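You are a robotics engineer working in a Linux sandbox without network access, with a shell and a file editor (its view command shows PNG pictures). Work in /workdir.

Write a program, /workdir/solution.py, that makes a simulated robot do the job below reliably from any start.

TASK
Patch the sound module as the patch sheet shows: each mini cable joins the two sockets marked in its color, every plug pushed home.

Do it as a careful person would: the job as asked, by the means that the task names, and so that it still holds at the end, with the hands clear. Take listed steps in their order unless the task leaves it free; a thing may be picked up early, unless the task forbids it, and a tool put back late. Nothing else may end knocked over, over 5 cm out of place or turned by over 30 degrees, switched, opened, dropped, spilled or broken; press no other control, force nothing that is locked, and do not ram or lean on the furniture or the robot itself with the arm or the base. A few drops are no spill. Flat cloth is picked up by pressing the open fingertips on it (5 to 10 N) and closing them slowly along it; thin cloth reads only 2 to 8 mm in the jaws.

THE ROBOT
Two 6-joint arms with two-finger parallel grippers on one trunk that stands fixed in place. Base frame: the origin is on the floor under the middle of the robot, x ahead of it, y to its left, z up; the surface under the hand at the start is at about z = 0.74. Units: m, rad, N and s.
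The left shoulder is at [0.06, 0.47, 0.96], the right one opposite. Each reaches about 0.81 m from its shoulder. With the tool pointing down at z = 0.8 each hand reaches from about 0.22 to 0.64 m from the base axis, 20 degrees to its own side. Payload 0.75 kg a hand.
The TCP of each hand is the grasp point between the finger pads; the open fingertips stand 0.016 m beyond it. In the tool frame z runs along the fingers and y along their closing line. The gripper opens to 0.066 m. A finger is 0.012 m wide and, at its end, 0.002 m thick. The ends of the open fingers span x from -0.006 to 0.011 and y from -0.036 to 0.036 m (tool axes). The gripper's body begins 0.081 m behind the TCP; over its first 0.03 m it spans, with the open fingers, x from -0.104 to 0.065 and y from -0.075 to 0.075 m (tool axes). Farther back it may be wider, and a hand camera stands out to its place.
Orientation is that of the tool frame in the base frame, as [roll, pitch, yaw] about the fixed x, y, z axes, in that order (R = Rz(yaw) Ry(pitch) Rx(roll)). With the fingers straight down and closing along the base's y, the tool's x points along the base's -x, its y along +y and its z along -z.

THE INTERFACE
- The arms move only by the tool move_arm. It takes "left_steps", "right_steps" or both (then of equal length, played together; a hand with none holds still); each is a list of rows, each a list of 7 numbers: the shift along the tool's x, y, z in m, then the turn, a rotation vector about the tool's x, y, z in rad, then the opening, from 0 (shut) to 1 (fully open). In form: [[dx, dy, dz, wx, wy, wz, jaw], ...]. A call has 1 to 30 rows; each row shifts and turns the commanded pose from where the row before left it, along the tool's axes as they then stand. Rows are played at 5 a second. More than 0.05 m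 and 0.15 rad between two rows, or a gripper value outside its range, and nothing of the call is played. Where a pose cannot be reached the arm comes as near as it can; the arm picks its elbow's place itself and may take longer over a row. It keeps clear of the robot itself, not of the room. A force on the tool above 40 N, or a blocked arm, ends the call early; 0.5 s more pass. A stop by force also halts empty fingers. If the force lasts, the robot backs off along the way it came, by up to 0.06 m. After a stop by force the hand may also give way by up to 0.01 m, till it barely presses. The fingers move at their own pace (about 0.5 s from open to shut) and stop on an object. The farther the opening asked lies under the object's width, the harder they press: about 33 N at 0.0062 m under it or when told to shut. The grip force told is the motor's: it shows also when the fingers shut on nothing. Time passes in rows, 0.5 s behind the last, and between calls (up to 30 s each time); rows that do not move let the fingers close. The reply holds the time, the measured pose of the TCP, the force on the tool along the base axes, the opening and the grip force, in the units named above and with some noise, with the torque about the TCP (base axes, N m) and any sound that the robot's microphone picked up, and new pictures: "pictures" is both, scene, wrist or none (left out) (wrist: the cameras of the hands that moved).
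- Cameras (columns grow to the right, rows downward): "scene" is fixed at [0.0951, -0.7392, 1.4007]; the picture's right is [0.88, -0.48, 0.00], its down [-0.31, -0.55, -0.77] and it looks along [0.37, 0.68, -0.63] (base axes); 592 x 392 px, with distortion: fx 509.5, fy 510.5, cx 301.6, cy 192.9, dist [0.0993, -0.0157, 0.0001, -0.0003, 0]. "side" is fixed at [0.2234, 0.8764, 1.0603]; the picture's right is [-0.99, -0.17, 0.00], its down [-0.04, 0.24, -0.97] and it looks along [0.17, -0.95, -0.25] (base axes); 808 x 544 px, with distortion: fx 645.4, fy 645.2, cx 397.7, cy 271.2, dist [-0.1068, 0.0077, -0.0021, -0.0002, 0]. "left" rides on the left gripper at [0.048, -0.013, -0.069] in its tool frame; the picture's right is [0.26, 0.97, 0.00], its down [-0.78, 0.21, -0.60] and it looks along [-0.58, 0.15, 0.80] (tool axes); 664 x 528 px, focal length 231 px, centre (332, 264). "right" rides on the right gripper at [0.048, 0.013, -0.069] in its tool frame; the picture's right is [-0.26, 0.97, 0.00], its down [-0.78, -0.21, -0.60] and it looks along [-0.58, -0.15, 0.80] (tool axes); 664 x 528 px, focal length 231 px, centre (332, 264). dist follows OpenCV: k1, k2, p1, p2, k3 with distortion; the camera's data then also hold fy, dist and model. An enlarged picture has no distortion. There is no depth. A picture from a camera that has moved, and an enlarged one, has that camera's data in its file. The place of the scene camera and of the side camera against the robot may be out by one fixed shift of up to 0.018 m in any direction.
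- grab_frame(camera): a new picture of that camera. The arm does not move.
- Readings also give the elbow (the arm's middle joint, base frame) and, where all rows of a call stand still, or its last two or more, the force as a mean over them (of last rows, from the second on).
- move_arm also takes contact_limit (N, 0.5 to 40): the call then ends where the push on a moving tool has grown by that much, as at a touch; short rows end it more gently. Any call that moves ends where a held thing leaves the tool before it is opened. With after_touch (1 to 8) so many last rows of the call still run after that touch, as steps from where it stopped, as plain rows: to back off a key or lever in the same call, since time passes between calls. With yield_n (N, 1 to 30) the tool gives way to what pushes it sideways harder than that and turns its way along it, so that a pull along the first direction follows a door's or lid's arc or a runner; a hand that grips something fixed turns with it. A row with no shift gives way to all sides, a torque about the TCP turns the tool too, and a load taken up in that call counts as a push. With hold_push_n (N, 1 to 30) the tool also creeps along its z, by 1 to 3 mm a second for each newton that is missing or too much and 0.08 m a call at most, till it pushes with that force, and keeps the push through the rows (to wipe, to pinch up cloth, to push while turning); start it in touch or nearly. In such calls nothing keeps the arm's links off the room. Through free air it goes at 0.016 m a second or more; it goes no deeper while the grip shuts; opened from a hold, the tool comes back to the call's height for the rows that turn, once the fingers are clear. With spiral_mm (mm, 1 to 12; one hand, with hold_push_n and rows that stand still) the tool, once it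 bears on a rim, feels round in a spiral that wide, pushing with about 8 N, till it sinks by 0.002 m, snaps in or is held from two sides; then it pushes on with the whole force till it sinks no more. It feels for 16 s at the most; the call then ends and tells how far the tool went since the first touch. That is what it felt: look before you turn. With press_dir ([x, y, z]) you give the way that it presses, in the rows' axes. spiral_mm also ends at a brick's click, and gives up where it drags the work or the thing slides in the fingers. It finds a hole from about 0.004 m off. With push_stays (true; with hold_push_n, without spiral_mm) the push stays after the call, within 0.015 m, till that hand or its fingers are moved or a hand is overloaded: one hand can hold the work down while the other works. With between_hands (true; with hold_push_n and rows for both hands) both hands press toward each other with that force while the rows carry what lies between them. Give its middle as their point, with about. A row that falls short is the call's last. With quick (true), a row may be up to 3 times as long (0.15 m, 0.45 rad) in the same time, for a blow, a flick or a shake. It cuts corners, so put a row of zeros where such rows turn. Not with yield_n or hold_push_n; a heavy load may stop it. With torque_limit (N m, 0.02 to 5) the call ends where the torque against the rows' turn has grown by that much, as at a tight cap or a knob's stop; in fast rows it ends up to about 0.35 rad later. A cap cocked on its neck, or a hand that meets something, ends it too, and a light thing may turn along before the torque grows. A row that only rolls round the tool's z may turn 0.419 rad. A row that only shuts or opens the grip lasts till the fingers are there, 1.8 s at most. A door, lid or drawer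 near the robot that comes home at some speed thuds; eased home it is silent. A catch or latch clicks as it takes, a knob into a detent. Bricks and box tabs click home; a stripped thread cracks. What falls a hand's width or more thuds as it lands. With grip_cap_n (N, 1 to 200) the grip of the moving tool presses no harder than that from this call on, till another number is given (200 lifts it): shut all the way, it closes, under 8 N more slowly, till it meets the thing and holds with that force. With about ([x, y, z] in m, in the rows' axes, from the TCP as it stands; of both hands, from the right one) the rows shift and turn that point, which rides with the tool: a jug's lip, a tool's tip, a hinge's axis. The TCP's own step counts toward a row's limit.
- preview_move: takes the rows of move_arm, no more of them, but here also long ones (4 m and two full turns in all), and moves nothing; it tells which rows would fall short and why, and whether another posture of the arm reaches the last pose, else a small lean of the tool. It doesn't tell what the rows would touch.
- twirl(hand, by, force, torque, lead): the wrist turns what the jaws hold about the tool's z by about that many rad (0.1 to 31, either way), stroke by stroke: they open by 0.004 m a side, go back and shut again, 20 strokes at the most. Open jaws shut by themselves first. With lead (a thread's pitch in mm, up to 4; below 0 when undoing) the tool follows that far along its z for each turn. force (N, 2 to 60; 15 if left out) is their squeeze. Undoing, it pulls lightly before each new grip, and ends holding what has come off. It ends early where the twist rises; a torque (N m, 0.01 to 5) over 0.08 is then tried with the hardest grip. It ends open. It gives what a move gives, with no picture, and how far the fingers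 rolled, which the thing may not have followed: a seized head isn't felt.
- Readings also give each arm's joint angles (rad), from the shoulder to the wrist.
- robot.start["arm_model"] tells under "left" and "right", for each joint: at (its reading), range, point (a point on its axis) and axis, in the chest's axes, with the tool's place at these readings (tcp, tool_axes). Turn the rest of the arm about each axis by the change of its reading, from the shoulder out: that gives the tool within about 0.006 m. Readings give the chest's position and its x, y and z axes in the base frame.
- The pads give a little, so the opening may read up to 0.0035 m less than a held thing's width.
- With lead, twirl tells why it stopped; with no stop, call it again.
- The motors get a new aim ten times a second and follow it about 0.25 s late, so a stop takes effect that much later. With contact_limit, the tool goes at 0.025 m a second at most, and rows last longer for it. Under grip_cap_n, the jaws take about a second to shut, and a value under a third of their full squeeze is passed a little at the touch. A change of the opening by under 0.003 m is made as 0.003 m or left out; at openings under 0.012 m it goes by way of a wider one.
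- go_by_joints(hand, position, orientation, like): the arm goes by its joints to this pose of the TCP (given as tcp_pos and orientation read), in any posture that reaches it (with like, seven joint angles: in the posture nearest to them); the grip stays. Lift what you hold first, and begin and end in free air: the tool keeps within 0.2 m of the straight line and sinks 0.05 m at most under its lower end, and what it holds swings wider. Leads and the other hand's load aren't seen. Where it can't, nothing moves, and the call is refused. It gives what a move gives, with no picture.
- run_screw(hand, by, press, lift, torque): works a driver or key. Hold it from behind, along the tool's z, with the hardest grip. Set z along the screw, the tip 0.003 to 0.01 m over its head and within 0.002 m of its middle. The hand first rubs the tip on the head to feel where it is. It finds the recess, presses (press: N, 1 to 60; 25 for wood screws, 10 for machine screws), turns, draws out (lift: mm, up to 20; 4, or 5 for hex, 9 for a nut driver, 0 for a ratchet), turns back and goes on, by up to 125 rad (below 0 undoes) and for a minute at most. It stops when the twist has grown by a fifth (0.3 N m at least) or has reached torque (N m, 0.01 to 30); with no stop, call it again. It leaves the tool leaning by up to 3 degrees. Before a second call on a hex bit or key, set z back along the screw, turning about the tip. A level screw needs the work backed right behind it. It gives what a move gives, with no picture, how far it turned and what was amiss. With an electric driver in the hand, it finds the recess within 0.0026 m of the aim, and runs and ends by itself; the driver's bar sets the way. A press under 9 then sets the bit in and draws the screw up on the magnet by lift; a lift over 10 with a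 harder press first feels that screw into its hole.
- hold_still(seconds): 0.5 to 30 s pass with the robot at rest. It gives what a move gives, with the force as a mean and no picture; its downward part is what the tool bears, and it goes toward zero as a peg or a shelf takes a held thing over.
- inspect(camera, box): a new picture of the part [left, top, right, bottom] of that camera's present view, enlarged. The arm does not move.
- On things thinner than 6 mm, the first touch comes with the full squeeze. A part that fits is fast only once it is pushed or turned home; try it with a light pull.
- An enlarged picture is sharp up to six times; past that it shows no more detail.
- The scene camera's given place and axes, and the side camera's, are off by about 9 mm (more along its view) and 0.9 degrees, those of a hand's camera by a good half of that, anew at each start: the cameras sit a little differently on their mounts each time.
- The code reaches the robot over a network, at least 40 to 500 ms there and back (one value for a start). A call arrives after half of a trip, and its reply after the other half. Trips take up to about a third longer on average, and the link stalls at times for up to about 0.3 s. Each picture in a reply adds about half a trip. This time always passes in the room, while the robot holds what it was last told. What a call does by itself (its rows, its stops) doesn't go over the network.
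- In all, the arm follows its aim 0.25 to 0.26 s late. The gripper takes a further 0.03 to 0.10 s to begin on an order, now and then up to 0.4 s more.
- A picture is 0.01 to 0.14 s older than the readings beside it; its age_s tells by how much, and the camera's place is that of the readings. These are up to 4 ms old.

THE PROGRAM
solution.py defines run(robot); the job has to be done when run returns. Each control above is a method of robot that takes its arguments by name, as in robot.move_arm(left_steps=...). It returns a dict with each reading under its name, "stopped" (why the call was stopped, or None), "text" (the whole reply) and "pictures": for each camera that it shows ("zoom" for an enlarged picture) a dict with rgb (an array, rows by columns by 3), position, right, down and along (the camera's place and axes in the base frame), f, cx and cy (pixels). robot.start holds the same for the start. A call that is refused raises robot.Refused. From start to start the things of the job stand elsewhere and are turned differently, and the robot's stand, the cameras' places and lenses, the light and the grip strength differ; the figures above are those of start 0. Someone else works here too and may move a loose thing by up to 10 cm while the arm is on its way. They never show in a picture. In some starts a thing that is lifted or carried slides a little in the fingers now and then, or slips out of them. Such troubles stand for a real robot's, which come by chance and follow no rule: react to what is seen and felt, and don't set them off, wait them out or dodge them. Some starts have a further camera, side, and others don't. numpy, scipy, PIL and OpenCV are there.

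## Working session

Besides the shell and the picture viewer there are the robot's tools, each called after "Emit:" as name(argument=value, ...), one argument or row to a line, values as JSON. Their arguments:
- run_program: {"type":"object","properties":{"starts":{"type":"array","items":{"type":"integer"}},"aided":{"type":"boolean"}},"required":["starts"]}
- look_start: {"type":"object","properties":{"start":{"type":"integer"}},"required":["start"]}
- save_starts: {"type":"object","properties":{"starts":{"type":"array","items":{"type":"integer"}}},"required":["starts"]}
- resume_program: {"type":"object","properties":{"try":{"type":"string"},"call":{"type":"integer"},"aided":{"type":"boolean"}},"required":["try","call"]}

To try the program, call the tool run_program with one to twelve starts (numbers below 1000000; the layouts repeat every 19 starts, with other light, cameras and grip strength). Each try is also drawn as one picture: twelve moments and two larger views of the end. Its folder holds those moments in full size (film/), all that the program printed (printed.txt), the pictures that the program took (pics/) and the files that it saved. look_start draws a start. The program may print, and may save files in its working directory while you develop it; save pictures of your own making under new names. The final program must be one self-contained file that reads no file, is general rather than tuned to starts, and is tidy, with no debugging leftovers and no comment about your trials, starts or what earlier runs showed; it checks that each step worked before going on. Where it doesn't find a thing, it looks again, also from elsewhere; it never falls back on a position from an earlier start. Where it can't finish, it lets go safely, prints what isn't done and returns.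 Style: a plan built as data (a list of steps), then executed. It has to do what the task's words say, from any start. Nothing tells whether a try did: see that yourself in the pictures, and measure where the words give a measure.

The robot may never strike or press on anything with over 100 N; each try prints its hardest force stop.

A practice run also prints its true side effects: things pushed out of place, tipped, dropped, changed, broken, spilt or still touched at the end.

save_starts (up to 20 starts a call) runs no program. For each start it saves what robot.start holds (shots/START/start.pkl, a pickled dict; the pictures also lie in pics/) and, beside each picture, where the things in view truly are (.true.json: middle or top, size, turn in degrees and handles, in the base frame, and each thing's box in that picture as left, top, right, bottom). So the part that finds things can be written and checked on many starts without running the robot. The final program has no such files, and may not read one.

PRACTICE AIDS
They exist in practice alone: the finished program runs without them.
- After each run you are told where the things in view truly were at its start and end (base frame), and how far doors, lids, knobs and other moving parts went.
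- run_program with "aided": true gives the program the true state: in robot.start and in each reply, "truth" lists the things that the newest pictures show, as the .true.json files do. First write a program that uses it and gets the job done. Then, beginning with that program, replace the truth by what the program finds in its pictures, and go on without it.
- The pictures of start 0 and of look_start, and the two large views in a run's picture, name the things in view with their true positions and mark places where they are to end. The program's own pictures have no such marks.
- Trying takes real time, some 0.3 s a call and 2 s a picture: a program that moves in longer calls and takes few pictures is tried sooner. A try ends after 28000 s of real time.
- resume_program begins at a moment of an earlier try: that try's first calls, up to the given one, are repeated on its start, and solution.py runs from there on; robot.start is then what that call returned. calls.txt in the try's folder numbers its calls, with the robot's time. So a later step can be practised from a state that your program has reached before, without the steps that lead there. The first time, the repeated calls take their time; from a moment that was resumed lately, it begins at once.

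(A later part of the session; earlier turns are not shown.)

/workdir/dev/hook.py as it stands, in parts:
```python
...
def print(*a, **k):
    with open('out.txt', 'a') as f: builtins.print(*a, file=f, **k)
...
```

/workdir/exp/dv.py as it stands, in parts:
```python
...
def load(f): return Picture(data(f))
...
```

```bash
cd /workdir && cat src/j_socket.py src/k_job.py src/l_run.py
```

```text
# ---------------------------------------------------------------- plugging in

End = collections.namedtuple("End", "arm socket hold cost")
# The pin's tip hovers over the panel; depths at which it is in the mouth, surely inside, at the spring, and home.
HOVER, IN_MOUTH, INSIDE, AT_SPRING, HOME = 0.009, 0.0008, 0.004, 0.008, 0.0134
OVERLOOK = shift((-0.055, 0, 0.08))
# How far beyond the hole to aim, try after try: a picture tells distances least well.
AIMS = np.array([-0.3, -0.3, -1.5, 0.9, -0.3, -2.7, 2.1]) / 1000
# Once the tip has landed, row by row: the further depth that is asked, and a wiggle of the hand's roll.
WIGGLE = np.transpose([np.linspace(0, 0.004, 9), 0.05 * np.sin(np.arange(9) * np.pi / 2)])


def stations(seats):
    """Where a hand passes that plugs in: at its seat, over it, and on its way back."""
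    return np.array([seats, OVERLOOK @ seats, retracted(seats, 0.03), retracted(seats, 0.08)])


class Patching:
    """Puts a cable's two pins into their sockets and pushes them home.

    Neither is pushed home before both are in, so that a cable can always be lifted off and gripped anew.
    """

    def __init__(self, rig, handling):
        self.rig, self.handling, self.world, self.arms = rig, handling, rig.world, rig.arms
        self.order = ()
        self.panel_seen = {}  # for each arm, the panel's pose as its camera last saw it

    def seats(self, arm, socket, held, standing=None):
        """Tool poses that have a held plug home in a socket, and their costs; other plugs are standing in some sockets."""
        headings = np.arange(-110, 111, 5) * DEG
        poses = upright(held, self.world.socket(socket), PIN, headings)
        joints, margins = arm.solve(stations(poses))
        standing = set(self.world.entered if standing is None else standing) - {socket}
        gaps = self.world.gaps(arm, joints, 0.02, self.world.boxes(standing)).min(0)
        # A push is commanded well below the seat, and the robot refuses commands near its own body.
        gaps = np.c_[gaps, self.world.gaps(arm, arm.solve(shift(-0.06 * Z) @ poses)[0], 0.02, BODY)]
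        return poses, (2 * crowding(gaps, 0.025).sum(1) + 3 * cramp((margins.min(0) + 0.05) / 1.75)
                       + 0.5 * (headings - joints[0, :, 0]) ** 2 + 0.3 * headings ** 2)

    def share_out(self, sockets, standing=None):
        """A cable's ends, each with its best hold and that hold's cost: the left socket goes to the left hand."""
        return [min((End(arm, socket, hold, self.seats(arm, socket, hold.plug(), standing)[1].min()) for hold in INSERTS),
                    key=lambda end: end.cost + 6 * end.hold.angle)
                for arm, socket in zip(self.arms, sorted(sockets, key=lambda socket: socket[::-1]))]

    def choose_order(self):
        """Sort the cables from left to right and from the back, unless another order leaves the hands much more room."""
        wiring = self.world.wiring
        plain = sorted(wiring, key=lambda colour: max((column, -row) for row, column in wiring[colour]))

        @functools.cache
        def cost(colour, earlier):
            ends = self.share_out(wiring[colour], [socket for other in earlier for socket in wiring[other]])
            return sum(end.cost ** 2 for end in ends) + 4 * (colour != plain[len(earlier)])

        self.order = min(itertools.permutations(plain),
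                         key=lambda order: sum(cost(colour, frozenset(order[:k])) for k, colour in enumerate(order)))
        print('   order', self.order)  # DEV

    def ready(self, end):
        """Whether a hand holds its plug so that it can put it into its socket; less will do once the other plug is home."""
        grip = end.arm.grip
        if not grip:
            return False
        allowed = 2 if self.world.seated.intersection(self.world.wiring[grip.colour]) else 1
        return grip.misfit() < allowed and self.seats(end.arm, end.socket, grip.plug)[1].min() < allowed * max(9, 2 * end.cost)

    def take_ends(self, ends):
        """Pass the held cable between the hands till both are ready."""
        for _ in range(5):
            unready = [end for end in ends if not self.ready(end)]
            if not unready:
                return
            end = min(unready, key=lambda end: (bool(end.arm.grip), end.arm.pose[2, 3]))
            self.handling.take_hanging(end.arm, end.hold)
        raise Trouble("the plugs sit badly in the hands")

    def hover(self, ends):
        """Bring the hands over their sockets, so that both have room to go down; a hand whose pin is in stays."""
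        if all(arm.grip for arm in self.arms) and max(arm.pose[2, 3] for arm in self.arms) > HANGING_Z + 0.15:
            self.handling.spread()
        options = []
        for end in ends:
            arm = end.arm
            if arm.grip and arm.grip.socket:
                options.append((arm.pose[None], np.zeros(1)))
                continue
            arm.jaw = 0 if arm.grip else NARROW / FULL_OPENING
            poses, costs = self.seats(arm, end.socket, arm.grip.plug if self.ready(end) else end.hold.plug())
            best = np.argsort(costs + self.rig.whim * self.rig.chance.normal(size=len(costs)))[:14]
            options.append((poses[best], costs[best]))
        left, right = (arm.solve(stations(poses))[0] for arm, (poses, _) in zip(self.arms, options))
        gaps = gap_between(self.arms, (left[[0, 0, 1, 3], :, None], right[[0, 1, 1, 0], None])).min(0)
        costs = options[0][1][:, None] + options[1][1] + 6 * crowding(gaps, 0.035)
        if costs.min() == np.inf:
            raise Trouble("the hands cannot reach the sockets")
        print('   hover', costs.min().round(2), gaps.flat[costs.argmin()].round(3))  # DEV
        goals = {arm: arm.solve(OVERLOOK @ poses[best])[0]
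                 for arm, (poses, _), best in zip(self.arms, options, np.unravel_index(costs.argmin(), costs.shape))
                 if not (arm.grip and arm.grip.socket)}
        self.rig.route(goals)
        for end in ends:
            if end.arm in goals:
                self.see_panel(end.arm, end.socket)

    def see_panel(self, arm, socket):
        """Find the panel afresh in a wide picture, if need be from farther back; notices when the module has been moved."""
        marks = [(PANEL.dot(seated) + 0.014 * Z, self.world.entered[seated]) for seated in self.world.seated]
        for spread in (0.05, 0.15):
            picture = self.rig.look(arm, self.world.socket(socket) + 0.02 * Z, 0.3 + spread)
            guesses = frame(about(X, np.array([0, 4, -4]) * DEG)) @ inverse(picture.pose) @ self.world.panel
            sightings = (PANEL.find(picture, guess, spread, marks) for guess in guesses)
            seen = next((seen for seen in sightings if seen is not None), None)
            if seen is not None:
                self.panel_seen[arm] = picture.pose @ seen
                print('   panel', ((self.panel_seen[arm] - self.world.panel)[:3, 3] * 1e3).round(1), PANEL.last[1], round(PANEL.last[2], 2))  # DEV
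                if length(carry(self.panel_seen[arm], PANEL.dot(socket)) - self.world.socket(socket)) < 0.04:
                    return
                self.world.place_panel([levelled(picture.pose, seen)])
                raise Trouble("the module has moved")
            print('   panel not seen')  # DEV
            self.rig.withdraw(arm, 0.05)
        raise Trouble("the panel was not seen")

    def at_socket(self, arm, socket):
        """The tool's pose relative to a socket, as the panel was last seen."""
        return inverse(self.panel_seen[arm] @ shift(PANEL.dot(socket))) @ arm.pose

    def see_socket(self, arm, socket, held):
        """A close picture of a socket and of a plug that is held so; the panel is found in it afresh."""
        target = (carry(self.panel_seen[arm], PANEL.dot(socket)) + carry(arm.pose, on_axis(held, 0.005))) / 2
        for size, spread in ((0.14, 0.015), (0.3, 0.02)):
            picture = self.rig.look(arm, target, size)
            seen = PANEL.find(picture, inverse(picture.pose) @ self.panel_seen[arm], spread)
            if seen is not None:
                self.panel_seen[arm] = picture.pose @ seen
                return picture
        raise Trouble("the panel was lost from sight")

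    def see_pin(self, arm, socket, whole=True):
        """The held plug's frame relative to its socket, from a new picture; whole means that its tip is in the open."""
        if not fit_grip(arm, self.see_socket(arm, socket, arm.grip.plug), whole):
            self.handling.see_grip(arm, whole)
        p = self.at_socket(arm, socket) @ arm.grip.plug; print('   pin', (p[:3, 3] * 1e3).round(1), np.degrees(p[:2, 2]).round(1), PANEL.last[1], round(PANEL.last[2], 2), arm.force, len(arm.grip.sightings))  # DEV
        return self.at_socket(arm, socket) @ arm.grip.plug

    def depth(self, arm, socket, held):
        """How deep the pin of a standing plug is in its socket, from the line of sight to its barrel's rim."""
        tool = self.at_socket(arm, socket)
        eye = carry(tool, arm.mount[:3, 3])
        sight = near_rim(tool @ held, eye) - eye
        return PIN - eye[2] - sight[2] * (length(eye[:2]) - BARREL_RADIUS) / length(sight[:2])

    def bring(self, arm, socket, held, height):
        """Move the hand so that a plug which is held so stands square, with its tip at a height over the socket."""
        plug, way = arm.pose @ held, height * Z - (self.at_socket(arm, socket) @ held)[:3, 3]
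        turn = frame(aligning(plug[:3, 2], -self.panel_seen[arm][:3, 2]), plug[:3, 3] + self.world.panel[:3, :3] @ way)
        self.rig.straight(arm, turn @ shift(-plug[:3, 3]) @ arm.pose, pace=0.4)
        self.panel_seen[arm] = shift((self.world.panel - self.panel_seen[arm])[:3, :3] @ way) @ self.panel_seen[arm]

    def line_up(self, arm, socket):
        """By sight, bring the pin's tip a little over the socket with the plug square to the panel."""
        for height in (0.03, HOVER, HOVER, HOVER):
            self.bring(arm, socket, arm.grip.plug, height)
            pin = self.see_pin(arm, socket)
            if arm.grip.misfit() > 2:
                raise Trouble(f"the {arm.grip.colour} plug has shifted in the {arm.name} hand")
            if length(pin[:3, 3] - HOVER * Z) < 0.005 and length(pin[:2, 2]) < 2.5 * DEG:
                return

    def steering(self, arm):
        """Joint turns that move the pin's tip.

        First for a metre along each of the panel's axes, by the shoulder and the wrist; then for a metre down by
        the shoulder alone, and how far that takes the tip aside. The other joints rest, and so add no play.
        """
        tip, rear = ((arm.slopes(point) @ self.world.panel[:3, :3]).T for point in on_axis(arm.grip.plug, np.array([0, 0.003])))
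        down = SHOULDER / -tip[2, 1]
        return np.linalg.pinv(np.vstack([tip * (SHOULDER + WRIST), (rear - tip) * WRIST]))[:, :3], down, tip @ down + Z

    def peck(self, arm, socket, aim):
        """Aim the tip with the wrist, land it with the shoulder alone, and wiggle it in; tells where it has got to."""
        for left in range(6, -1, -1):
            way = aim - (self.at_socket(arm, socket) @ arm.grip.plug)[:3, 3]
            steer, down, drift = self.steering(arm)
            turns = steer @ way
            height, miss = min(-way[2], turns[1] / down[1]), length((way + drift * way[2])[:2])
            print('      aim', ((way + drift * way[2])[:2] * 1e3).round(1), round(height * 1e3, 1), (turns * 1e3).round(1), arm.looseness[1].round(2))  # DEV
            if not left or (miss < 0.0008 and height > 0.0035):
                break
            if height > 0.0035:
                self.rig.nudge(arm, np.outer((0.5, 1), turns * WRIST))
            else:  # up, and a little down again to take up the shoulder's play
                self.rig.nudge(arm, np.outer(height - HOVER - np.array([0.002, 0.002, 0]), down))
            self.see_pin(arm, socket)
        landing = down * (0.0015 - way[2])
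        q = arm.joints  # DEV
        self.rig.nudge(arm, np.vstack([0.6 * landing, landing + WIGGLE @ (steer @ -Z, np.eye(6)[5])]), free=False)
        print('      peck', ((arm.joints - q) * 1e3).round(1), ((landing + WIGGLE[-1, 0] * steer @ -Z) * 1e3).round(1), (arm.lead * 1e3).round(1))  # DEV
        return self.see_pin(arm, socket, whole=False)

    def drive(self, arm, socket, depth, force):
        """Push the pin toward a depth in its socket, with the fingers centred over that; tells whether it snapped in."""
        pin = self.at_socket(arm, socket) @ arm.grip.plug
        way = np.r_[-0.7 * on_axis(pin, 0.03)[:2].clip(-0.004, 0.004), -depth - pin[2, 3]]
        poses = shift(np.outer((0.4, 0.8, 1, 1, 1, 1, 1), self.world.panel[:3, :3] @ way)) @ arm.pose
        reply = self.rig.press(arm, poses, force * np.array([0.25, 0.6, 1, 1, 1, 0.5, 0]))
        print('   drive', force, "snap" in reply["text"], (way * 1e3).round(1), arm.force)  # DEV
        return "snap" in reply["text"]

    def enter(self, end):
        """Get the pin into its socket, as far as it goes freely."""
        arm, socket, error = end.arm, end.socket, np.zeros(3)
        self.line_up(arm, socket)
        for beyond in AIMS:
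            sight = self.at_socket(arm, socket)[:3, :3] @ (arm.grip.plug - arm.mount)[:3, 3]
            print('    try', beyond * 1e3, (error * 1e3).round(1))  # DEV
            pin = self.peck(arm, socket, beyond * level(sight) + error)
            if pin[2, 3] > -IN_MOUTH:
                # The tip rests on the panel, so its seen height shows how far its distance is misjudged.
                error = 0.7 * min(pin[2, 3], 0.0008) * sight / sight[2]
            elif length(pin[:2, 3]) < 0.0035 and (pin[2, 3] > -1.1 * INSIDE or length(on_axis(pin, 0.03)[:2]) > 0.0015):
                self.drive(arm, socket, AT_SPRING, 5)
                pin = self.see_pin(arm, socket, whole=False)
            if pin[2, 3] < -INSIDE and length(pin[:2, 3]) < 0.0045:
                self.world.entered[socket], arm.grip.socket = arm.grip.colour, socket
                self.world.panel[:2, 3] += (carry(arm.pose, arm.grip.plug[:3, 3]) - self.world.socket(socket))[:2] / 2
                return
            if length(pin[:2, 2]) > 5 * DEG or length(pin[:2, 3]) > 0.009:
                self.line_up(arm, socket)
        raise Trouble(f"the {arm.grip.colour} plug did not find its socket")

    def see_standing(self, arm, socket, held):
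        """How deep the plug that should stand in a socket is in it; None if there is none."""
        picture = self.see_socket(arm, socket, held)
        likeness = picture.likeness(self.world.entered[socket])
        for depth in (AT_SPRING, PIN, INSIDE):
            plug = inverse(self.at_socket(arm, socket) @ arm.mount) @ plug_frame(np.zeros(3), -Z, depth)
            plug, share = fit_plug(picture, likeness, plug, facing(plug), (0.002, 0.1), False)
            pin = self.at_socket(arm, socket) @ arm.mount @ plug
            print('   standing', round(share, 2), (pin[:3, 3] * 1e3).round(1), np.degrees(pin[:2, 2]).round(1), round(self.depth(arm, socket, arm.mount @ plug) * 1e3, 1))  # DEV
            if share > 0.5 and length(on_axis(pin, PIN)[:2]) < 0.005 and length(pin[:2, 2]) < 20 * DEG:
                return self.depth(arm, socket, arm.mount @ plug)
        return None

    def take_standing(self, end):
        """Grip a plug that stands in its socket, unless the hand holds it already."""
        arm, socket, held = end.arm, end.socket, end.hold.plug()
        if arm.grip:
            return
        colour, short = self.world.entered[socket], shift(0.022 * Z) @ held
        self.bring(arm, socket, short, -AT_SPRING)
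        depth = self.see_standing(arm, socket, short)
        if depth is None:
            self.world.forget(socket)
            raise Trouble(f"the {colour} plug no longer stands in its socket")
        for _ in range(4):
            self.bring(arm, socket, held, -depth)
            self.see_socket(arm, socket, held)
            plug = inverse(self.at_socket(arm, socket)) @ plug_frame(np.zeros(3), -Z, depth)
            print('   regrip', ((on_axis(plug, 0.03) - on_axis(held, 0.03)) * 1e3).round(1))  # DEV
            if length(on_axis(plug, 0.03) - on_axis(held, 0.03)) < 0.0025:
                break
        self.handling.shut(arm, colour, end.hold)
        arm.grip.plug, arm.grip.socket = plug, socket

    def let_go(self, arm):
        arm.grip = None
        self.rig.set_jaw(arm, NARROW)

    def push_home(self, end):
        """Push the entered plug till it snaps in, and let go of it. One that jams is gripped anew: it rights itself."""
        arm, socket = end.arm, end.socket
        colour = self.world.entered[socket]
        for force in (30, 34, 37):
            self.take_standing(end)
            pin = self.see_pin(arm, socket, whole=False)
            if pin[2, 3] > -INSIDE / 2 or length(pin[:2, 3]) > 0.007:
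                arm.grip.socket = None
                self.world.forget(socket)
                raise Trouble(f"the {colour} plug has left its socket")
            if not self.drive(arm, socket, PIN, force):
                self.see_pin(arm, socket, whole=False)
                depth = self.depth(arm, socket, arm.grip.plug)
                print('   depth', round(depth * 1e3, 1))  # DEV
                if depth < HOME:
                    if depth > 1.5 * INSIDE:
                        self.let_go(arm)
                    continue
            self.see_pin(arm, socket, whole=False); print('   depth', round(self.depth(arm, socket, arm.grip.plug) * 1e3, 1))  # DEV
            self.world.seated.add(socket)
            self.let_go(arm)
            self.rig.withdraw(arm, 0.08)
            return
        raise Trouble(f"the {colour} plug did not go home")

    def draw_out(self, end):
        """Take a plug straight out of its socket again; lets go of one that stays."""
        arm, socket = end.arm, end.socket
        self.take_standing(end)
        for force in (6, 12, 20):
            if socket in self.world.seated:
                poses = shift(np.outer((0.4, 0.8, 1, 1), PIN * Z)) @ arm.pose
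                if "pop" in self.rig.press(arm, poses, -force * np.array([0.3, 0.7, 1, 0]))["text"]:
                    self.world.seated.remove(socket)
        if socket in self.world.seated:
            self.let_go(arm)
            raise Trouble(f"the {self.world.entered[socket]} plug does not come out")
        arm.grip.socket = None
        self.world.forget(socket)
        self.rig.straight(arm, shift(0.05 * Z) @ arm.pose, pace=0.35)
        self.handling.see_grip(arm)


# -------------------------------------------------------------------- the job

Step = collections.namedtuple("Step", "subject action arguments", defaults=[()])
PATIENCE = 12


class Job:
    """Builds the plan from the present state of things, and anew after every trouble."""

    def __init__(self, robot):
        self.world = World()
        self.rig = Rig(robot, self.world)
        self.arms = self.rig.arms
        self.survey = Survey(self.rig)
        self.handling = Handling(self.rig, self.survey)
        self.patching = Patching(self.rig, self.handling)
        self.troubles = collections.Counter()

    def cable_steps(self, colour):
        """The steps that are left for one cable."""
        patching, sockets = self.patching, self.world.wiring[colour]
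        if self.world.seated.issuperset(sockets):
            return []
        ends = patching.share_out(sockets)
        held = [end for end in ends if end.arm.grip and end.arm.grip.colour == colour]
        entered = [end for end in ends if end.socket in self.world.entered]
        steps = []
        if not all(end in entered or (end in held and patching.ready(end)) for end in ends):
            if entered:
                steps = [(patching.hover, ends)] * (entered[0] not in held) + [(patching.draw_out, entered.pop())]
            elif not held:
                steps = [(self.handling.pick, colour)]
            steps.append((patching.take_ends, ends))
        if not all(end in entered and end in held for end in ends):
            steps.append((patching.hover, ends))
        steps += [(patching.enter, end) for end in ends if end not in entered]
        steps += [(patching.push_home, end) for end in ends[::-1] if end not in entered or end.socket not in self.world.seated]
        return [Step(colour, action, arguments) for action, *arguments in steps]

    def plan(self):
        """The steps that are left; what has given too much trouble is left out."""
        if not self.patching.order:
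            steps = [Step("survey", action) for action in
                     (self.survey.find_module, self.survey.read_sheet, self.survey.find_cables, self.patching.choose_order)]
        else:
            steps = [step for colour in self.patching.order for step in self.cable_steps(colour)]
        return [step for step in steps if self.troubles[step.subject] < PATIENCE]

    def recover(self, subject):
        """Get the hands clear of whatever went wrong, and see what they still hold."""
        for arm in self.arms:
            low = arm.pose[2, 3] < PANEL_Z + 0.07
            if arm.grip and not arm.grip.socket:
                self.rig.set_jaw(arm, 0, grip_cap_n=200)
                if low:
                    self.rig.straight(arm, shift(0.04 * Z) @ arm.pose, pace=0.35)
                self.handling.see_grip(arm)
            elif not arm.grip and (low or arm.jaw == 0 or self.rig.other(arm).grip):
                self.rig.set_jaw(arm, max(NARROW, arm.opening), grip_cap_n=200)
                self.rig.withdraw(arm, 0.06)
        if self.troubles[subject] >= PATIENCE:
            self.handling.lay_down()

    def perform(self, steps):
        """Carry steps out till one goes wrong."""
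        for step in steps:
            self.rig.whim = 0.3 * min(self.troubles[step.subject], 4)
            try:
                step.action(*step.arguments)
            except (Trouble, self.rig.robot.Refused) as trouble:
                print(f"{step.subject}: {trouble}")
                self.troubles[step.subject] += 1
                for _ in range(3):
                    with contextlib.suppress(Trouble, self.rig.robot.Refused):
                        return self.recover(step.subject)
                return

    def finish(self):
        """Let go of everything, park the hands and tell what is not done."""
        self.perform([Step("parking", self.handling.lay_down)])
        for arm in self.arms:
            arm.grip, arm.jaw = None, 1.0
        self.perform([Step("parking", self.rig.route, ({arm: arm.home for arm in self.arms},))])
        if not self.world.wiring:
            print("Not done: the module and its patch sheet could not be made out.")
        for colour, sockets in self.world.wiring.items():
            if not all(socket in self.world.seated for socket in sockets):
                print(f"Not done: the {colour} cable is not patched.")


def run(robot):
    job = Job(robot)
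    while plan := job.plan():
        job.perform(plan)
    job.finish()
```

```bash
cd /workdir && cat dev/hook.py dev/d1.py dev/d3.py exp/mock.py build.py; cat exp/lg.sh; sed -n 1,60p src/d_board.py
```

```text
import pickle, traceback, time, sys, os
np.set_printoptions(precision=4, suppress=True, linewidth=190)
import builtins
def print(*a, **k):
    with open('out.txt', 'a') as f: builtins.print(*a, file=f, **k)
def snapshot(job):
    return dict(world=dict(vars(job.world)), lying=dict(job.survey.lying), order=job.patching.order, panel_seen={a.name: v for a, v in job.patching.panel_seen.items()}, dropped=dict(job.rig.dropped),
                arms=[{k: (dict(vars(v)) if k == 'grip' and v else v) for k, v in vars(a).items() if k != 'lens'} for a in job.arms])
LIMIT = 950
class Spy:
    def __init__(s, robot, n=0, start=None):
        s.r, s.n, s.job, s.start, s.Refused, s.t, s.cpu = robot, n, None, start or robot.start, robot.Refused, 0, 0
        pickle.dump(s.start, open('start.pkl', 'wb'))
    def __getattr__(s, name):
        def f(**kw):
            s.n += 1
            if s.t > LIMIT: raise TimeoutError('dev limit')
            r = getattr(s.r, name)(**kw)
            if 'time' in r: s.t = r['time']
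            if s.job:
                pickle.dump(dict(n=s.n, t=s.t, name=name, kw=kw, text=r['text'], truth=r.get('truth'), **snapshot(s.job)), open('log.pkl', 'ab'))
            if 'heard' in r['text']: print('   HEARD', s.n, r['text'][r['text'].index('heard'):][:60].split('\n')[0])
            if 'out of reach' in r['text']: print('   SHORT', s.n, r['text'][r['text'].index('out of reach'):][45:150].split('\n')[0])
            if r.get('stopped'): print('   STOPPED', s.n, r['stopped'][:200])
            return r
        return f
def traced(obj, spy, names):
    for name in names:
        def wrap(f, name=name):
            def g(*a, **k):
                print(f'[{spy.n} t={spy.t:.0f} cpu={time.process_time():.0f} w={time.strftime("%H:%M:%S")}] {name}', *[(x.arm.name, x.socket, round(float(x.hold.angle) / DEG)) if isinstance(x, End) else getattr(x, 'name', x) for x in a[:1] if isinstance(x, (str, End, Arm))])
                if name == 'pick' and spy.job.world.seated: spy.grab_frame(camera='scene')
                return f(*a, **k)
            return g
        if hasattr(obj, name): setattr(obj, name, wrap(getattr(obj, name)))
STEPS = ['take_standing', 'pick', 'take_hanging', 'hover', 'spread', 'enter', 'push_home', 'draw_out', 'recover', 'finish', 'lay_down', 'check']
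def spied(spy):
    job = spy.job = Job(spy)
    for o in (job, job.handling, job.patching): traced(o, spy, STEPS)
    return job
def fresh(robot): return spied(Spy(robot))
def resumed(robot, run, n):
    d = '/workdir/runs/' + run + '/'
    job = spied(Spy(robot, n, pickle.load(open(d + 'start.pkl', 'rb'))))
    f = open(d + 'log.pkl', 'rb'); out = open('log.pkl', 'ab')
    while True:
        try: e = pickle.load(f)
        except EOFError: break
        if e['n'] > n: break
        pickle.dump(e, out)
    out.close()
    vars(job.world).update(e['world']); job.survey.lying = e['lying']; job.patching.order = e['order']; job.patching.panel_seen = {a: e['panel_seen'][a.name] for a in job.arms if a.name in (e['panel_seen'] or {})}
    for a, v in zip(job.arms, e['arms']):
        vars(a).update(v)
        if a.grip: g = Grip(None, None); vars(g).update(a.grip); a.grip = g
        if 'left_tcp_pos' in robot.start: a.read(robot.start)
    return job
def tb(): print(''.join(traceback.format_exception(sys.exc_info()[1], limit=-4))[-1200:])
def run(robot):
    job = fresh(robot)
    try:
        while (plan := job.plan()) and job.troubles.total() < 14:
            job.perform(plan)
        job.finish()
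    except Exception: tb()
def run(robot):
    job = fresh(robot)
    try:
        while (plan := job.plan()) and job.troubles.total() < 3 and job.rig.robot.t < 220:
            plan = [s for s in plan if s.subject in ('survey',) + tuple(job.patching.order[:1])]
            if not plan: break
            job.perform(plan)
        print('end', time.strftime("%H:%M:%S"), job.rig.robot.t, job.world.seated)
    except Exception: tb()
import sys; sys.path.insert(0,'/workdir/exp')
import core, pickle, time, traceback, numpy as np
from core import *
np.set_printoptions(precision=3, suppress=True, linewidth=190)
LAY=pickle.load(open('/workdir/exp/lay.pkl','rb'))
WIRING={'green':[(1,1),(1,2)],'yellow':[(1,0),(1,3)],'red':[(0,3),(2,4)],'purple':[(0,1),(1,4)],'blue':[(0,4),(2,5)],'orange':[(0,2),(1,5)]}
V='-v' in sys.argv; BAND='-b' in sys.argv
core.print=(lambda *a,**k: print(*a)) if V else (lambda *a,**k: print('    !',*a) if not str(a[0]).startswith(' ') else None)
class Fake:
    class Refused(Exception): pass
    def __init__(s,n):
        s.start=pickle.load(open(f'/workdir/shots/{n}/start.pkl','rb')); s.arms=[Arm(h,s.start) for h in HANDS]
        s.cmd={a.name:a.pose.copy() for a in s.arms}; s.t=0; s.job=None; s.worst={}; s.step=''; s.times={}; s.info=None; s.band=None; s.needs={}
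    def tick(s,dt): s.t+=dt; s.times[s.step.split()[0]]=s.times.get(s.step.split()[0],0)+dt
    def reply(s,text=''):
        r=dict(text=text,stopped=None,time=s.t)
        for a in s.arms:
            T=a.links(a.joints)[0]
            r.update({a.name+'_tcp_pos':T[:3,3],a.name+'_orientation':Rotation.from_matrix(T[:3,:3]).as_euler('xyz'),a.name+'_opening':a.opening,a.name+'_wrist_force':[0,0,0]})
        return r
    def note(s,k,v):
        if v<s.worst.get(k,(9,))[0]: s.worst[k]=(round(float(v),3),s.step,s.info)
    def move_arm(s,**kw):
        n=max(len(kw.get(a.name+'_steps',[])) for a in s.arms); assert 1<=n<=30,n
        pressing=sys._getframe(2).f_code.co_name=='press'
        for i in range(n):
            for a in s.arms:
                if a.name+'_steps' in kw:
                    row=np.array(kw[a.name+'_steps'][i]); assert length(row[:3])<=.05 and length(row[3:6])<=.15 and 0<=row[6]<=1,(row,s.step)
                    s.cmd[a.name]=s.cmd[a.name]@frame(rotation(row[3:6]),row[:3]); q,m=a.solve(s.cmd[a.name])
                    a.joints=np.clip(a.joints,q-a.play(q),q+a.play(q)); a.opening=row[6]*.066 or .0095
                    s.info=(a.name,[sys._getframe(k).f_code.co_name for k in (2,3,4)],i,n,q.round(2).tolist()); s.note('margin',m)
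                    if not pressing and s.job.world.panel is not None:
                        g=s.job.world.gaps(a,a.joints)
                        if 'pick' not in s.step: s.note('table',g[0])
                        s.note('deck',g[1:4].min()); s.note('module',g[4:6].min())
                        if len(g)>7: s.note('plugs',g[6:-1].min() if a.opening<.02 else 1)
                        if len(g)>6: s.note('sheet',g[-1])
            s.note('arms',gap_between(s.arms,[a.joints for a in s.arms]))
            s.band_step()
        s.tick(n/5+0.8)
        return s.reply('snap' if pressing and n==7 and sys._getframe(4).f_code.co_name=='push_home' else '')
    def band_step(s):
        J=s.job; G=[a.grip for a in J.arms]; col=[g.colour for g in G if g]
        if not col or not BAND: s.band=None; return
        plugs=[]
        for a,g in zip(s.arms,G):
            if g: plugs.append(a.links(a.joints)[0]@g.plug)
            else:
                k=[k for k in J.world.seated if J.world.entered[k]==col[0]]
                if not k: s.band=None; return
                plugs.append(plug_frame(J.world.socket(k[0]),-Z,PIN))
        E=np.array([on_axis(p,PLUG_END+.012) for p in plugs]); S=[a.spheres(a.joints) for a in s.arms]
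        C=np.vstack([c for c,r in S]); R=np.hstack([r for c,r in S])+.001
        if s.band is None: s.band=np.linspace(E[0],E[1],40); s.prev=(E,C)
        E0,C0=s.prev; n=int(max(abs(C-C0).max(),abs(E-E0).max())/.002)+2; B=s.band
        for f in np.linspace(0,1,n+1)[1:]:
            c=C0+(C-C0)*f; B[[0,-1]]=E0+(E-E0)*f
            for it in range(3):
                for _ in range(2): B[1:-1]=(B[:-2]+B[2:]+B[1:-1])/3
                d=B[1:-1,None]-c; l=length(d); B[1:-1]+=(d/l[...,None]*(R-l).clip(0)[...,None]).sum(1)
            w=np.r_[0,np.cumsum(length(np.diff(B,axis=0)))]; B=np.transpose([np.interp(np.linspace(0,w[-1],40),w,x) for x in B.T])
        s.band=B; s.prev=(E,C); need=w[-1]+.024; s.needs.setdefault(s.step,[]).append(round(need*1000))
        if not (s.info[1][1]=='straight' and s.info[1][2]=='take_hanging'): s.note('-need',-need)
    def grab_frame(s,camera): pass
    def hold_still(s,seconds): s.tick(seconds+.3); return s.reply()
class Pic:
    def __init__(s,pose): s.pose=pose
    def likeness(s,c): return np.zeros((8,8),np.float32)
    def pixel(s,p): return p[...,:2]*0
def trial(n,seed=0):
    rng=np.random.default_rng(n+100*seed); L=LAY[n]; robot=Fake(n); job=robot.job=Job(robot)
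    def look(arm,target=None,size=0):
        robot.tick(.4)
        if target is not None:
            px=arm.lens.pixel(carry(inverse(arm.pose@arm.mount),target)); robot.note('view',min(px.min(),(arm.lens.size-px).min())/1000)
        return Pic(arm.pose@arm.mount)
    job.rig.look=look
    PANEL.find=lambda p,g,s,m=(): inverse(p.pose)@L['panel']; PANEL.last=(0,0,0); core.find_mount=lambda p,m,o: m
    def read_sheet():
        guess=frame(about(Y,-SHEET_SLOPE),job.world.panel[:3,3]+(0.22,0,0.135)); job.world.sheet=guess@shift(0.04*Z)
        arm=sorted(job.arms,key=lambda arm:-arm.side*guess[1,3])[0]; other=job.rig.other(arm)
        job.rig.route({arm:job.survey.view(arm,guess[:3,3],0.36,60*DEG),other:other.home}); job.world.sheet=L['sheet']; job.world.wiring=WIRING
    job.survey.read_sheet=read_sheet
    lying={c:[plug_frame(np.array(p),about(Z,np.radians(y-90))[:,0],0.025) for p,y in v.items()] for c,v in L['plugs'].items()}
    for c in WIRING: lying.setdefault(c,[plug_frame(np.array([.38,-.4,.745]),-X,.025)])
    hang={}
    def plugs_in(picture,colour,plane,spread,*a):
        holders=[a for a in job.arms if a.grip]
        if 'draw_out' in robot.step or 'push_home' in robot.step: return [plug_frame(job.world.socket(k),-Z,PIN) for k in WIRING[colour]]
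        if holders:
            if 0 not in hang or length(hang[0][:3,2]-plane[:3,0])>1e-3: hang[0]=plug_frame(plane[:3,3]+rng.normal(size=3)*(.025,.025,.005)*(1 if spread>.05 else .4),unit(-Z+rng.normal(size=3)*.12),PLUG_MIDDLE)
            return [hang[0]]
        return [p for p in lying[colour] if length(on_axis(p,PLUG_MIDDLE)[:2]-plane[:2,3])<spread+.01]
    core.plugs_in=plugs_in
    def fit_grip(arm,picture,whole):
        g=arm.grip
        if not hasattr(g,'seen'): g.seen=1; g.sightings=[0]; g.plug=plug_frame(on_axis(g.plug,.033),unit(g.plug[:3,2]+(.03,0,-.03)+rng.normal(size=3)*(.03,.1,.03)),.033+rng.normal()*.0015)
        return True
    core.fit_grip=fit_grip; core.fit_plug=lambda picture,likeness,plug,*a: (plug,1)
    t0=time.process_time()
    def named(step):
        def f(*a):
            robot.step=f"{step.action.__name__} {step.subject} "+' '.join(f'{e.arm.name[0]}{e.socket}{round(float(e.hold.angle)/DEG)}' for e in a[:1] if isinstance(e,End))
            if V: print(robot.step)
            step.action(*a)
        return step._replace(action=f)
    while plan:=job.plan(): job.perform([named(s) for s in plan])
    robot.step='finish'; job.finish()
    print(n,'seated',len(job.world.seated),'t',round(robot.t),'cpu',round(time.process_time()-t0),dict(job.troubles),''.join(c[0] for c in job.patching.order))
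    lim=dict(margin=-.03,table=.005,deck=.01,module=.001,plugs=.003,sheet=.01,arms=.02,view=.03); lim["-need"]=-.28
    print('    ',{k:v for k,v in robot.worst.items() if v[0]<lim[k]})
    if V: print(*[f'{k} {v[::2]}' for k,v in robot.needs.items() if max(v)>275],sep='\n')
    return robot
Arm.give=lambda s,f: np.zeros(6)
if __name__=='__main__':
    for n in [int(a) for a in sys.argv[1:] if a.isdigit()] or range(19):
        try: r=trial(n)
        except Exception: print(n,traceback.format_exc(limit=-3))
    print({k:round(v) for k,v in r.times.items()})
import sys,glob
parts=sorted(glob.glob('/workdir/src/[a-z]_*.py'))
code=''.join(open(p).read() for p in parts)
open('/workdir/exp/core.py','w').write(code)
if len(sys.argv)>1:
    if sys.argv[1]=='final': code=''.join(l for l in code.splitlines(True) if '# DEV' not in l)
    else: code+='\n\n'+open('/workdir/dev/hook.py').read()+open(sys.argv[1]).read()
    compile(code,'solution.py','exec')
    open('/workdir/solution.py','w').write(code)
#!/bin/bash
cut -c1-${W:-130} /workdir/runs/$1/out.txt | sed -E 's/ cpu=[0-9]+ w=[0-9:]+//; s/ +/ /g' | grep -v -E "^ (${X:-zzz}|option|aim|feel)" 

# ------------------------------------------- the panel, the sheet, the fingers

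TABLE_Z, PANEL_Z = 0.74, 0.785
SHEET_SLOPE, SHEET_FOOT, SHEET_TOP, SHEET_SIDE = 61 * DEG, -0.204, 0.097, 0.21
# Sockets as (row, column): row 0 is at the front, column 0 on the left.
SOCKETS = [(row, column) for row in range(3) for column in range(6) if row < 2 or column > 3]


def edge(start, end, light, count):
    """Rows of (point, tangent, direction to the light side) along a straight edge."""
    return np.c_[np.linspace(start, end, count), np.tile([*unit(np.subtract(end, start)), *light], (count, 1))]


def edge_pixels(picture, pose, edges):
    """Pixels of edge points, their normals in the picture, and pixels per metre across them."""
    points, tangents, light = edges[:, :3], edges[:, 3:6], edges[:, 6:]
    seen = picture.pixel(carry(pose, points))
    across = unit((picture.pixel(carry(pose, points + 1e-4 * tangents)) - seen)[:, ::-1] * (1, -1))
    scale = ((picture.pixel(carry(pose, points + 1e-4 * light)) - seen) * across).sum(1) * 1e4
    return seen, across * np.sign(scale)[:, None], abs(scale)


def fit_edges(picture, pose, edges, reaches, stiffness=(1e4,) * 3 + (1e2,) * 3, anchor=None):
    """Pull a rigid model's edges onto the picture's: its pose in the camera, hits and hit rate."""
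    offsets = np.linspace(-1, 1, 25)
    for reach in reaches:
        seen, across, scale = edge_pixels(picture, pose, edges)
        shown = picture.shows(seen, 4) & (carry(pose, edges[:, :3])[:, 2] > 0.02) & picture.clear(seen)
        if shown.sum() < 20:
            return pose, 0, 0
        points, seen, across = edges[shown, :3], seen[shown], across[shown]
        span = np.maximum(scale[shown] * reach, 2.5)
        line = seen[:, None] + across[:, None] * np.outer(span, offsets)[..., None]
        light, dark = (sample(picture.level, line + sign * across[:, None]) for sign in (1, -1))
        rise = (light - dark) / light.mean(1, keepdims=True)
        offset, strength = peaks(rise * (1 - 0.4 * offsets ** 2), offsets)
        found, sharp = seen + across * (offset * span)[:, None], strength > 0.08
        for narrowing in 0.7 ** np.arange(6):
            placed = carry(pose, points)
            miss = ((found - picture.pixel(placed)) * across).sum(1)
            slope = picture.slope(placed, across)
            weight = sharp / (1 + (miss / np.maximum(0.4, 0.5 * span * narrowing)) ** 2) ** 2
            pose = stepped(pose, np.c_[slope, np.cross(placed, slope)], miss, weight, stiffness, anchor)
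    hits = sharp & (abs(miss) < 0.8)
    return pose, hits.sum(), np.average(hits, weights=scale[shown].clip(1, 4000))


def stepped(pose, slopes, misses, weights, stiffness, anchor=None):
    """The pose after one least-squares step; a stiffness holds it toward the anchor."""
    drift = np.eye(4) if anchor is None else pose @ inverse(anchor)
    pull = slopes.T * weights
    step = np.linalg.solve(pull @ slopes + np.diag(stiffness),
                           pull @ misses - stiffness * np.r_[drift[:3, 3], rotation_vector(drift)])
    return frame(rotation(step[3:]), step[:3]) @ pose


class Board:
    """A light, flat face with the sockets as dark dots, column lines, headers and a border.
```

```bash
cd /workdir; grep -h "touch " runs/029_start*/out.txt | awk '{print $3}' | sort -n | awk '{a[NR]=$1} END{print NR,a[1],a[3],a[int(NR/4)],a[int(NR/2)],a[int(3*NR/4)],a[NR-3],a[NR]}'; cat exp/dv.py; cat exp/ed.py; cat exp/t10.py; sed -n 60,194p src/d_board.py
```

```text
54 0.753 0.7544 0.7559 0.7566 0.7575 0.7651 0.7665
import sys; sys.path.insert(0,'/workdir/exp')
from core import *; import json,glob,pickle,time
np.set_printoptions(precision=4, suppress=True, linewidth=170)
def data(f):
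    d=json.load(open(f[:-4]+'.json')); d['rgb']=cv2.imread(f)[:,:,::-1].copy(); return d
def load(f): return Picture(data(f))
def pics(run): return [f for f in sorted(glob.glob(f'/workdir/runs/{run}/pics/*.png')) if '/000_' not in f]
def dots(im,U,col=(0,255,0),r=1):
    for u in np.reshape(U,(-1,2)):
        if abs(u).max()<3000: cv2.circle(im,tuple(np.round(u*8).astype(int)),int(8*r),col,-1,cv2.LINE_AA,3)
def mont(ims,n,w,name='a'):
    ims=[cv2.resize(a,(w,int(w*a.shape[0]/a.shape[1])),interpolation=cv2.INTER_AREA if w<a.shape[1] else cv2.INTER_CUBIC) for a in ims]
    h=max(a.shape[0] for a in ims); ims=[np.pad(a,((0,h-a.shape[0]),(0,0),(0,0))) for a in ims]
    while len(ims)%n: ims.append(ims[0]*0)
    cv2.imwrite(f'/workdir/v/{name}.png',np.vstack([np.hstack(ims[i:i+n]) for i in range(0,len(ims),n)]))
def text(im,t,y=18,s=0.7): cv2.putText(im,str(t),(4,y),0,s,(0,0,0),4); cv2.putText(im,str(t),(4,y),0,s,(0,255,255),1)
def log(run):
    out=[]; f=open(f'/workdir/runs/{run}/log.pkl','rb')
    while True:
        try: out.append(pickle.load(f))
        except EOFError: return {e['n']:e for e in out}
def drawplug(im,p,plug,col=(0,255,0),r=1.5):
    dots(im,p.pixel(plug_outline(plug)[0]),col,r); dots(im,p.pixel(plug[:3,3]),(255,255,0),2)
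class O: pass
def shots(run):
    """(n, entry, file) for each picture call of a run"""
    L=log(run); own=[e for n,e in sorted(L.items()) if e['name'] in('inspect','grab_frame')]; F=pics(run)
    return [(e['n'],e,f) for e,f in zip(own[::-1],F[::-1])][::-1]
def seen(e,f):
    a=O(); vars(a).update([a for a in e['arms'] if a['name']==e['kw']['camera']][0]); p=load(f); p.pose=a.pose@a.mount
    if a.grip: g=O(); vars(g).update(a.grip); a.grip=g
    for sign in [-a.side] if a.grip else [-1,1]: p.hide(carry(inverse(a.mount),finger_corners(a.opening,sign)))
    return a,p
def ang(g): return np.degrees(np.arctan2(g[:2,2],g[2,2])).round(1)
def shots(run):
    L=log(run); own=[e for n,e in sorted(L.items()) if e['name'] in('inspect','grab_frame')]; F=[f for f in pics(run)]
    return [(e['n'],e,f) for e,f in zip(own[::-1],F[::-1])][::-1]
def path(p): return p if '/' in p else f'/workdir/src/{p}.py'
def sub(p,a,b,n=1):
    p=path(p); s=open(p).read(); assert s.count(a)>=1,(p,a); open(p,'w').write(s.replace(a,b) if n==0 else s.replace(a,b,n))
def between(p,a,b,new):
    p=path(p); s=open(p).read(); i=s.index(a); j=s.index(b,i) if b else len(s); open(p,'w').write(s[:i]+new+s[j:])
from dv import *
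ims=[]
for arg in sys.argv[2:]:
    run,ns=arg.split(':'); S=shots(run)
    for k in ns.split(','):
        n,e,f=next(x for x in S if x[0]>=int(k))
        im=cv2.imread(f); text(im,f"{run[-2:]} {n} {e['kw']['camera']}",24,.9); ims.append(im)
k=int(sys.argv[1]); mont(ims,k,1860//k)

    Its frame has x along the columns, y to the left and z out of the face.
    """

    def __init__(self, pitch, radius, header, back, side):
        self.pitch, self.radius = np.array(pitch), radius
        self.dots = np.array([[(r - 1) * pitch[0], (2.5 - c) * pitch[1], 0] for r, c in SOCKETS])
        turns = about(Z, np.arange(16) * np.pi / 8)
        edges = [np.c_[dot + radius * turns[..., 0], turns[..., 1], turns[..., 0]] for dot in self.dots]
        front, rear = header + 0.004, back - 0.005
        for sign in (-1, 1):
            for y in np.arange(-2, 3) * pitch[1] + sign * 0.0004:
                edges.append(edge((front, y, 0), (rear, y, 0), sign * Y, 10))
            edges.append(edge((front, sign * side, 0), (rear, sign * side, 0), -sign * Y, 20))
        for y in (np.arange(6) - 2.5) * pitch[1]:
            edges.append(edge((header, y - 0.4 * pitch[1], 0), (header, y + 0.4 * pitch[1], 0), X, 8))
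        self.edges = np.vstack(edges + [edge((back, -0.95 * side, 0), (back, 0.95 * side, 0), -X, 30)])

    def dot(self, socket):
        return self.dots[SOCKETS.index(socket)]

    def fit(self, picture, pose):
        return fit_edges(picture, pose, self.edges, (0.003, 0.002, 0.001, 0.001))

    def dark_dots(self, picture, guess, spread):
        """Places in the guessed plane where the picture shows dots of the right size."""
        cell = self.radius / 6
        half = self.pitch * (1.6, 3.1) + spread
        x, y = np.meshgrid(*(np.arange(-h, h, cell / 2) for h in half), indexing="ij")
        pixels = picture.pixel(carry(guess, np.stack([x, y, 0 * x], -1)))
        flat = np.where(picture.shows(pixels), np.log(sample(picture.level, pixels)), 0)
        flat = blur(cv2.resize(flat, None, fx=0.5, fy=0.5, interpolation=cv2.INTER_AREA), 0.8)
        cells = np.stack(np.indices(flat.shape)[::-1], -1)
        contrast = np.sort([sample(flat, cells + 8.5 * way) - sample(flat, cells + 4 * way)
                            for way in about(Z, np.arange(12) * np.pi / 6)[:, :2, 0]], 0).clip(None, 0.6)
        score = contrast[1] - 0.3 * (contrast[10] - contrast[1]) + 0.1 * contrast.mean(0).clip(0)
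        tops = np.argwhere((score == cv2.dilate(score, np.ones((11, 11)))) & (score > 0.04))
        return (tops[np.argsort(-score[tuple(tops.T)])[:40]] + 0.25) * cell - half

    @staticmethod
    def pose_from_dots(picture, guess, dots, pixels):
        pose, dots, across = guess, np.repeat(dots, 2, 0), np.tile(np.eye(2), (len(dots), 1))
        for narrowing in 0.6 ** np.arange(8):
            placed = carry(pose, dots)
            metres = placed[:, 2] / picture.focus
            miss = ((np.repeat(pixels, 2, 0) - picture.pixel(placed)) * across).sum(1) * metres
            slope = picture.slope(placed, across) * metres[:, None]
            weight = 1 / (1 + (miss / (0.03 * narrowing + 0.001)) ** 2)
            pose = stepped(pose, np.c_[slope, np.cross(placed, slope)], miss, weight, (1e-3,) * 3 + (1e-4,) * 3, guess)
        return pose

    def settle(self, picture, pose, pixels):
        """Fit the board from a rough pose: first to the nearest of the dots at these pixels, then to edges."""
        rays, eye = picture.ray(pixels) @ pose[:3, :3], inverse(pose)[:3, 3]
        gaps = length(self.dots[:, None] - eye + rays * eye[2] / rays[:, 2:])
        near = gaps.min(1, initial=1) < 0.011
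        if near.sum() >= 4:
            pose = self.pose_from_dots(picture, pose, self.dots[near], pixels[gaps.argmin(1)[near]])
        return self.fit(picture, pose)

    def find(self, picture, guess, spread, marks=()):
        """The board's pose in the camera's frame, within spread of the guess, or None.

        marks are pairs of a point on the board and the colour that it has.
        """
        places = self.dark_dots(picture, guess, spread)
        pixels = picture.pixel(carry(guess, np.c_[places, np.zeros(len(places))]))
        seen, model = places @ (1, 1j), self.dots[:, :2] @ (1, 1j)
        matches = set()
        for a, b in itertools.permutations(seen, 2):
            twist = (b - a) / (1j * self.pitch[1])
            if abs(abs(twist) - 1) > 0.25 or abs(np.angle(twist)) > 0.45:
                continue
            for dot in model[abs(model - a) < 1.3 * spread]:
                gaps = abs((a + twist * (model - dot))[:, None] - seen)
                near = gaps.min(1) < 0.005 + 0.05 * abs(model - dot)
                if near.sum() >= 3:
                    matches.add(tuple(np.where(near, gaps.argmin(1), -1)))
        steps = [step for step in (seen[:5, None] - model).ravel() if abs(step) < min(spread, 0.045)]
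        starts = [guess @ shift((step.real, step.imag, 0)) for step in [0j] + steps[:5]]
        starts += [self.pose_from_dots(picture, guess, self.dots[match >= 0], pixels[match[match >= 0]])
                   for match in map(np.array, sorted(matches, key=lambda m: m.count(-1))[:4])]
        likeness = {colour: picture.likeness(colour) for _, colour in marks}

        def merit(fit):
            spots = [(picture.pixel(carry(fit[0], [point])), colour) for point, colour in marks]
            shares = [sample(likeness[colour], spot)[0] for spot, colour in spots if picture.shows(spot) & picture.clear(spot)]
            return fit[1] * fit[2] * (0.3 + np.mean(shares + [0.5]))

        def best_of(starts):
            return max([fit for start in starts for fit in (self.fit(picture, start), self.settle(picture, start, pixels))], key=merit)

        best = best_of(starts)
        # The pattern repeats: where the guess is loose, the neighbouring readings must fit worse.
        for _ in range(4 if spread > 0.02 else 0):
            rival = best_of([best[0] @ shift([*step, 0]) for step in [(0, 1), (0, -1), (1, 0), (-1, 0)] * self.pitch])
            if merit(rival) <= merit(best):
                break
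            best = rival
        self.last = best  # DEV
        return best[0] if best[1] >= (70 if spread > 0.02 else 30) and best[2] >= 0.45 else None


PANEL = Board((0.046, 0.048), 0.0061, header=-0.0761, back=0.073, side=0.1485)
SHEET = Board((0.0472, 0.0622), 0.0085, header=-0.0747, back=0.064, side=0.188)


def finger_edges(opening, sign):
    """The outline of one finger's end as the hand's camera sees it, in the tool frame."""
    edges = np.vstack([edge((0.0008, 0, 0.016), (0.0075, 0, 0.016), Z, 6),
                       edge((-0.0013, 0, 0.014), (-0.0071, 0, -0.019), -X, 14),
                       edge((0.0117, -0.0012, 0.010), (0.0155, 0.0042, -0.006), X + Y, 10)])
    edges[:, 1] += opening / 2
    return edges * np.tile((1, sign, 1), 3)


def finger_corners(opening, sign):
    """Points whose hull is what one finger hides from the hand's camera."""
    corners = np.array([(-0.001, 0, 0.0165), (0.009, 0, 0.0165), (-0.013, 0, -0.052),
                        (0.023, 0.015, -0.038), (0, 0.04, -0.05)])
    return (corners + opening / 2 * Y) * (1, sign, 1)


def find_mount(picture, mount, opening):
    """The camera's true pose in the tool frame, from where it sees the open fingertips; or None."""
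    edges = np.vstack([finger_edges(opening, sign) for sign in (-1, 1)])
    tool = inverse(mount)
    across = 3 * edge_pixels(picture, tool, edges)[1]
    shifts = np.transpose(combinations(*[np.linspace(-0.012, 0.012, 19)] * 3))
    pixels = picture.pixel(carry(tool, edges[:, :3]) + shifts[:, None])
    contrast = np.log(sample(picture.level, pixels + across) / sample(picture.level, pixels - across))
    best = shift(shifts[contrast.clip(-0.5, 0.7).sum(1).argmax()]) @ tool
    pose, _, rate = fit_edges(picture, best, edges, (0.002, 0.001, 0.001), (1e4,) * 3 + (5e3,) * 3, tool)
    return inverse(pose) if rate > 0.7 else None
```

```bash
cd /workdir && cat exp/cam.py; cat exp/t51.py; python3 -c "
import pickle,numpy as np
L=pickle.load(open('exp/lay.pkl','rb'))
for n in range(19):
    P=L[n]['panel']; q=np.array([(np.linalg.inv(P)@[*p,1])[:2] for v in L[n]['plugs'].values() for p,y in v])
    print(n,P[:2,3].round(3),round(np.degrees(np.arctan2(P[1,0],P[0,0]))),q[:,0].min().round(3),q[:,0].max().round(3),abs(q[:,1]).min().round(3),abs(q[:,1]).max().round(3))
"
```

```text
import numpy as np, cv2, json, pickle
def loadpic(f):
    d=json.load(open(f[:-4]+'.json')); d={k:(np.array(v) if isinstance(v,list) else v) for k,v in d.items()}
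    d['rgb']=cv2.imread(f)[:,:,::-1].copy(); return d
def proj(c,P):
    d=np.asarray(P,float)-c['position']; z=d@c['along']; x=d@c['right']/z; y=d@c['down']/z
    if 'dist' in c:
        k1,k2,p1,p2,k3=c['dist']; r=np.minimum(x*x+y*y,1.2); g=1+k1*r+k2*r*r
        x,y=x*g+2*p1*x*y+p2*(r+2*x*x),y*g+p1*(r+2*y*y)+2*p2*x*y
    u=np.stack([c['cx']+c['f']*x,c['cy']+c.get('fy',c['f'])*y],-1); u[z<0.01]=-1e4
    return u
def top(c,z,x0,x1,y0,y1,res):
    X,Y=np.meshgrid(np.arange(x1,x0,-res),np.arange(y1,y0,-res),indexing='ij')
    u=proj(c,np.stack([X,Y,X*0+z],-1)).astype(np.float32)
    return cv2.remap(c['rgb'],u[...,0],u[...,1],cv2.INTER_CUBIC)
# collect in-hand pictures of run 029 into a dataset (picture file, arm state), with refit share
from dv import *
out=[]
for s in range(12,24):
    run=f'029_start{s}'; L=log(run); S=shots(run); gid=0; last={}
    ids={}
    for n,e in sorted(L.items()):
        for a in e['arms']:
            has=bool(a['grip'])
            if has and not last.get(a['name']): gid+=1; ids[a['name']]=gid
            last[a['name']]=has
            a['gid']=ids.get(a['name'])
    for n,e,f in S:
        e=L[n]
        if e['name']!='inspect': continue
        a=[a for a in e['arms'] if a['name']==e['kw']['camera']][0]
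        if not a['grip']: continue
        box=e['kw']['box']
        if box[3]-box[1]>520: wide=True
        out.append(dict(s=s,n=n,e=e,f=f,gid=a['gid'],h=box[3]-box[1],z=a['pose'][2,3],colour=a['grip']['colour'],socket=a['grip']['socket'],k=len(a['grip']['sightings'])))
pickle.dump(out,open('inhand.pkl','wb')); print(len(out), collections.Counter(o['h']//50*50 for o in out))Traceback (most recent call last):
  File "<string>", line 5, in <module>
    P=L[n]['panel']; q=np.array([(np.linalg.inv(P)@[*p,1])[:2] for v in L[n]['plugs'].values() for p,y in v])
                                                                                                   ^^^
ValueError: too many values to unpack (expected 2)
```

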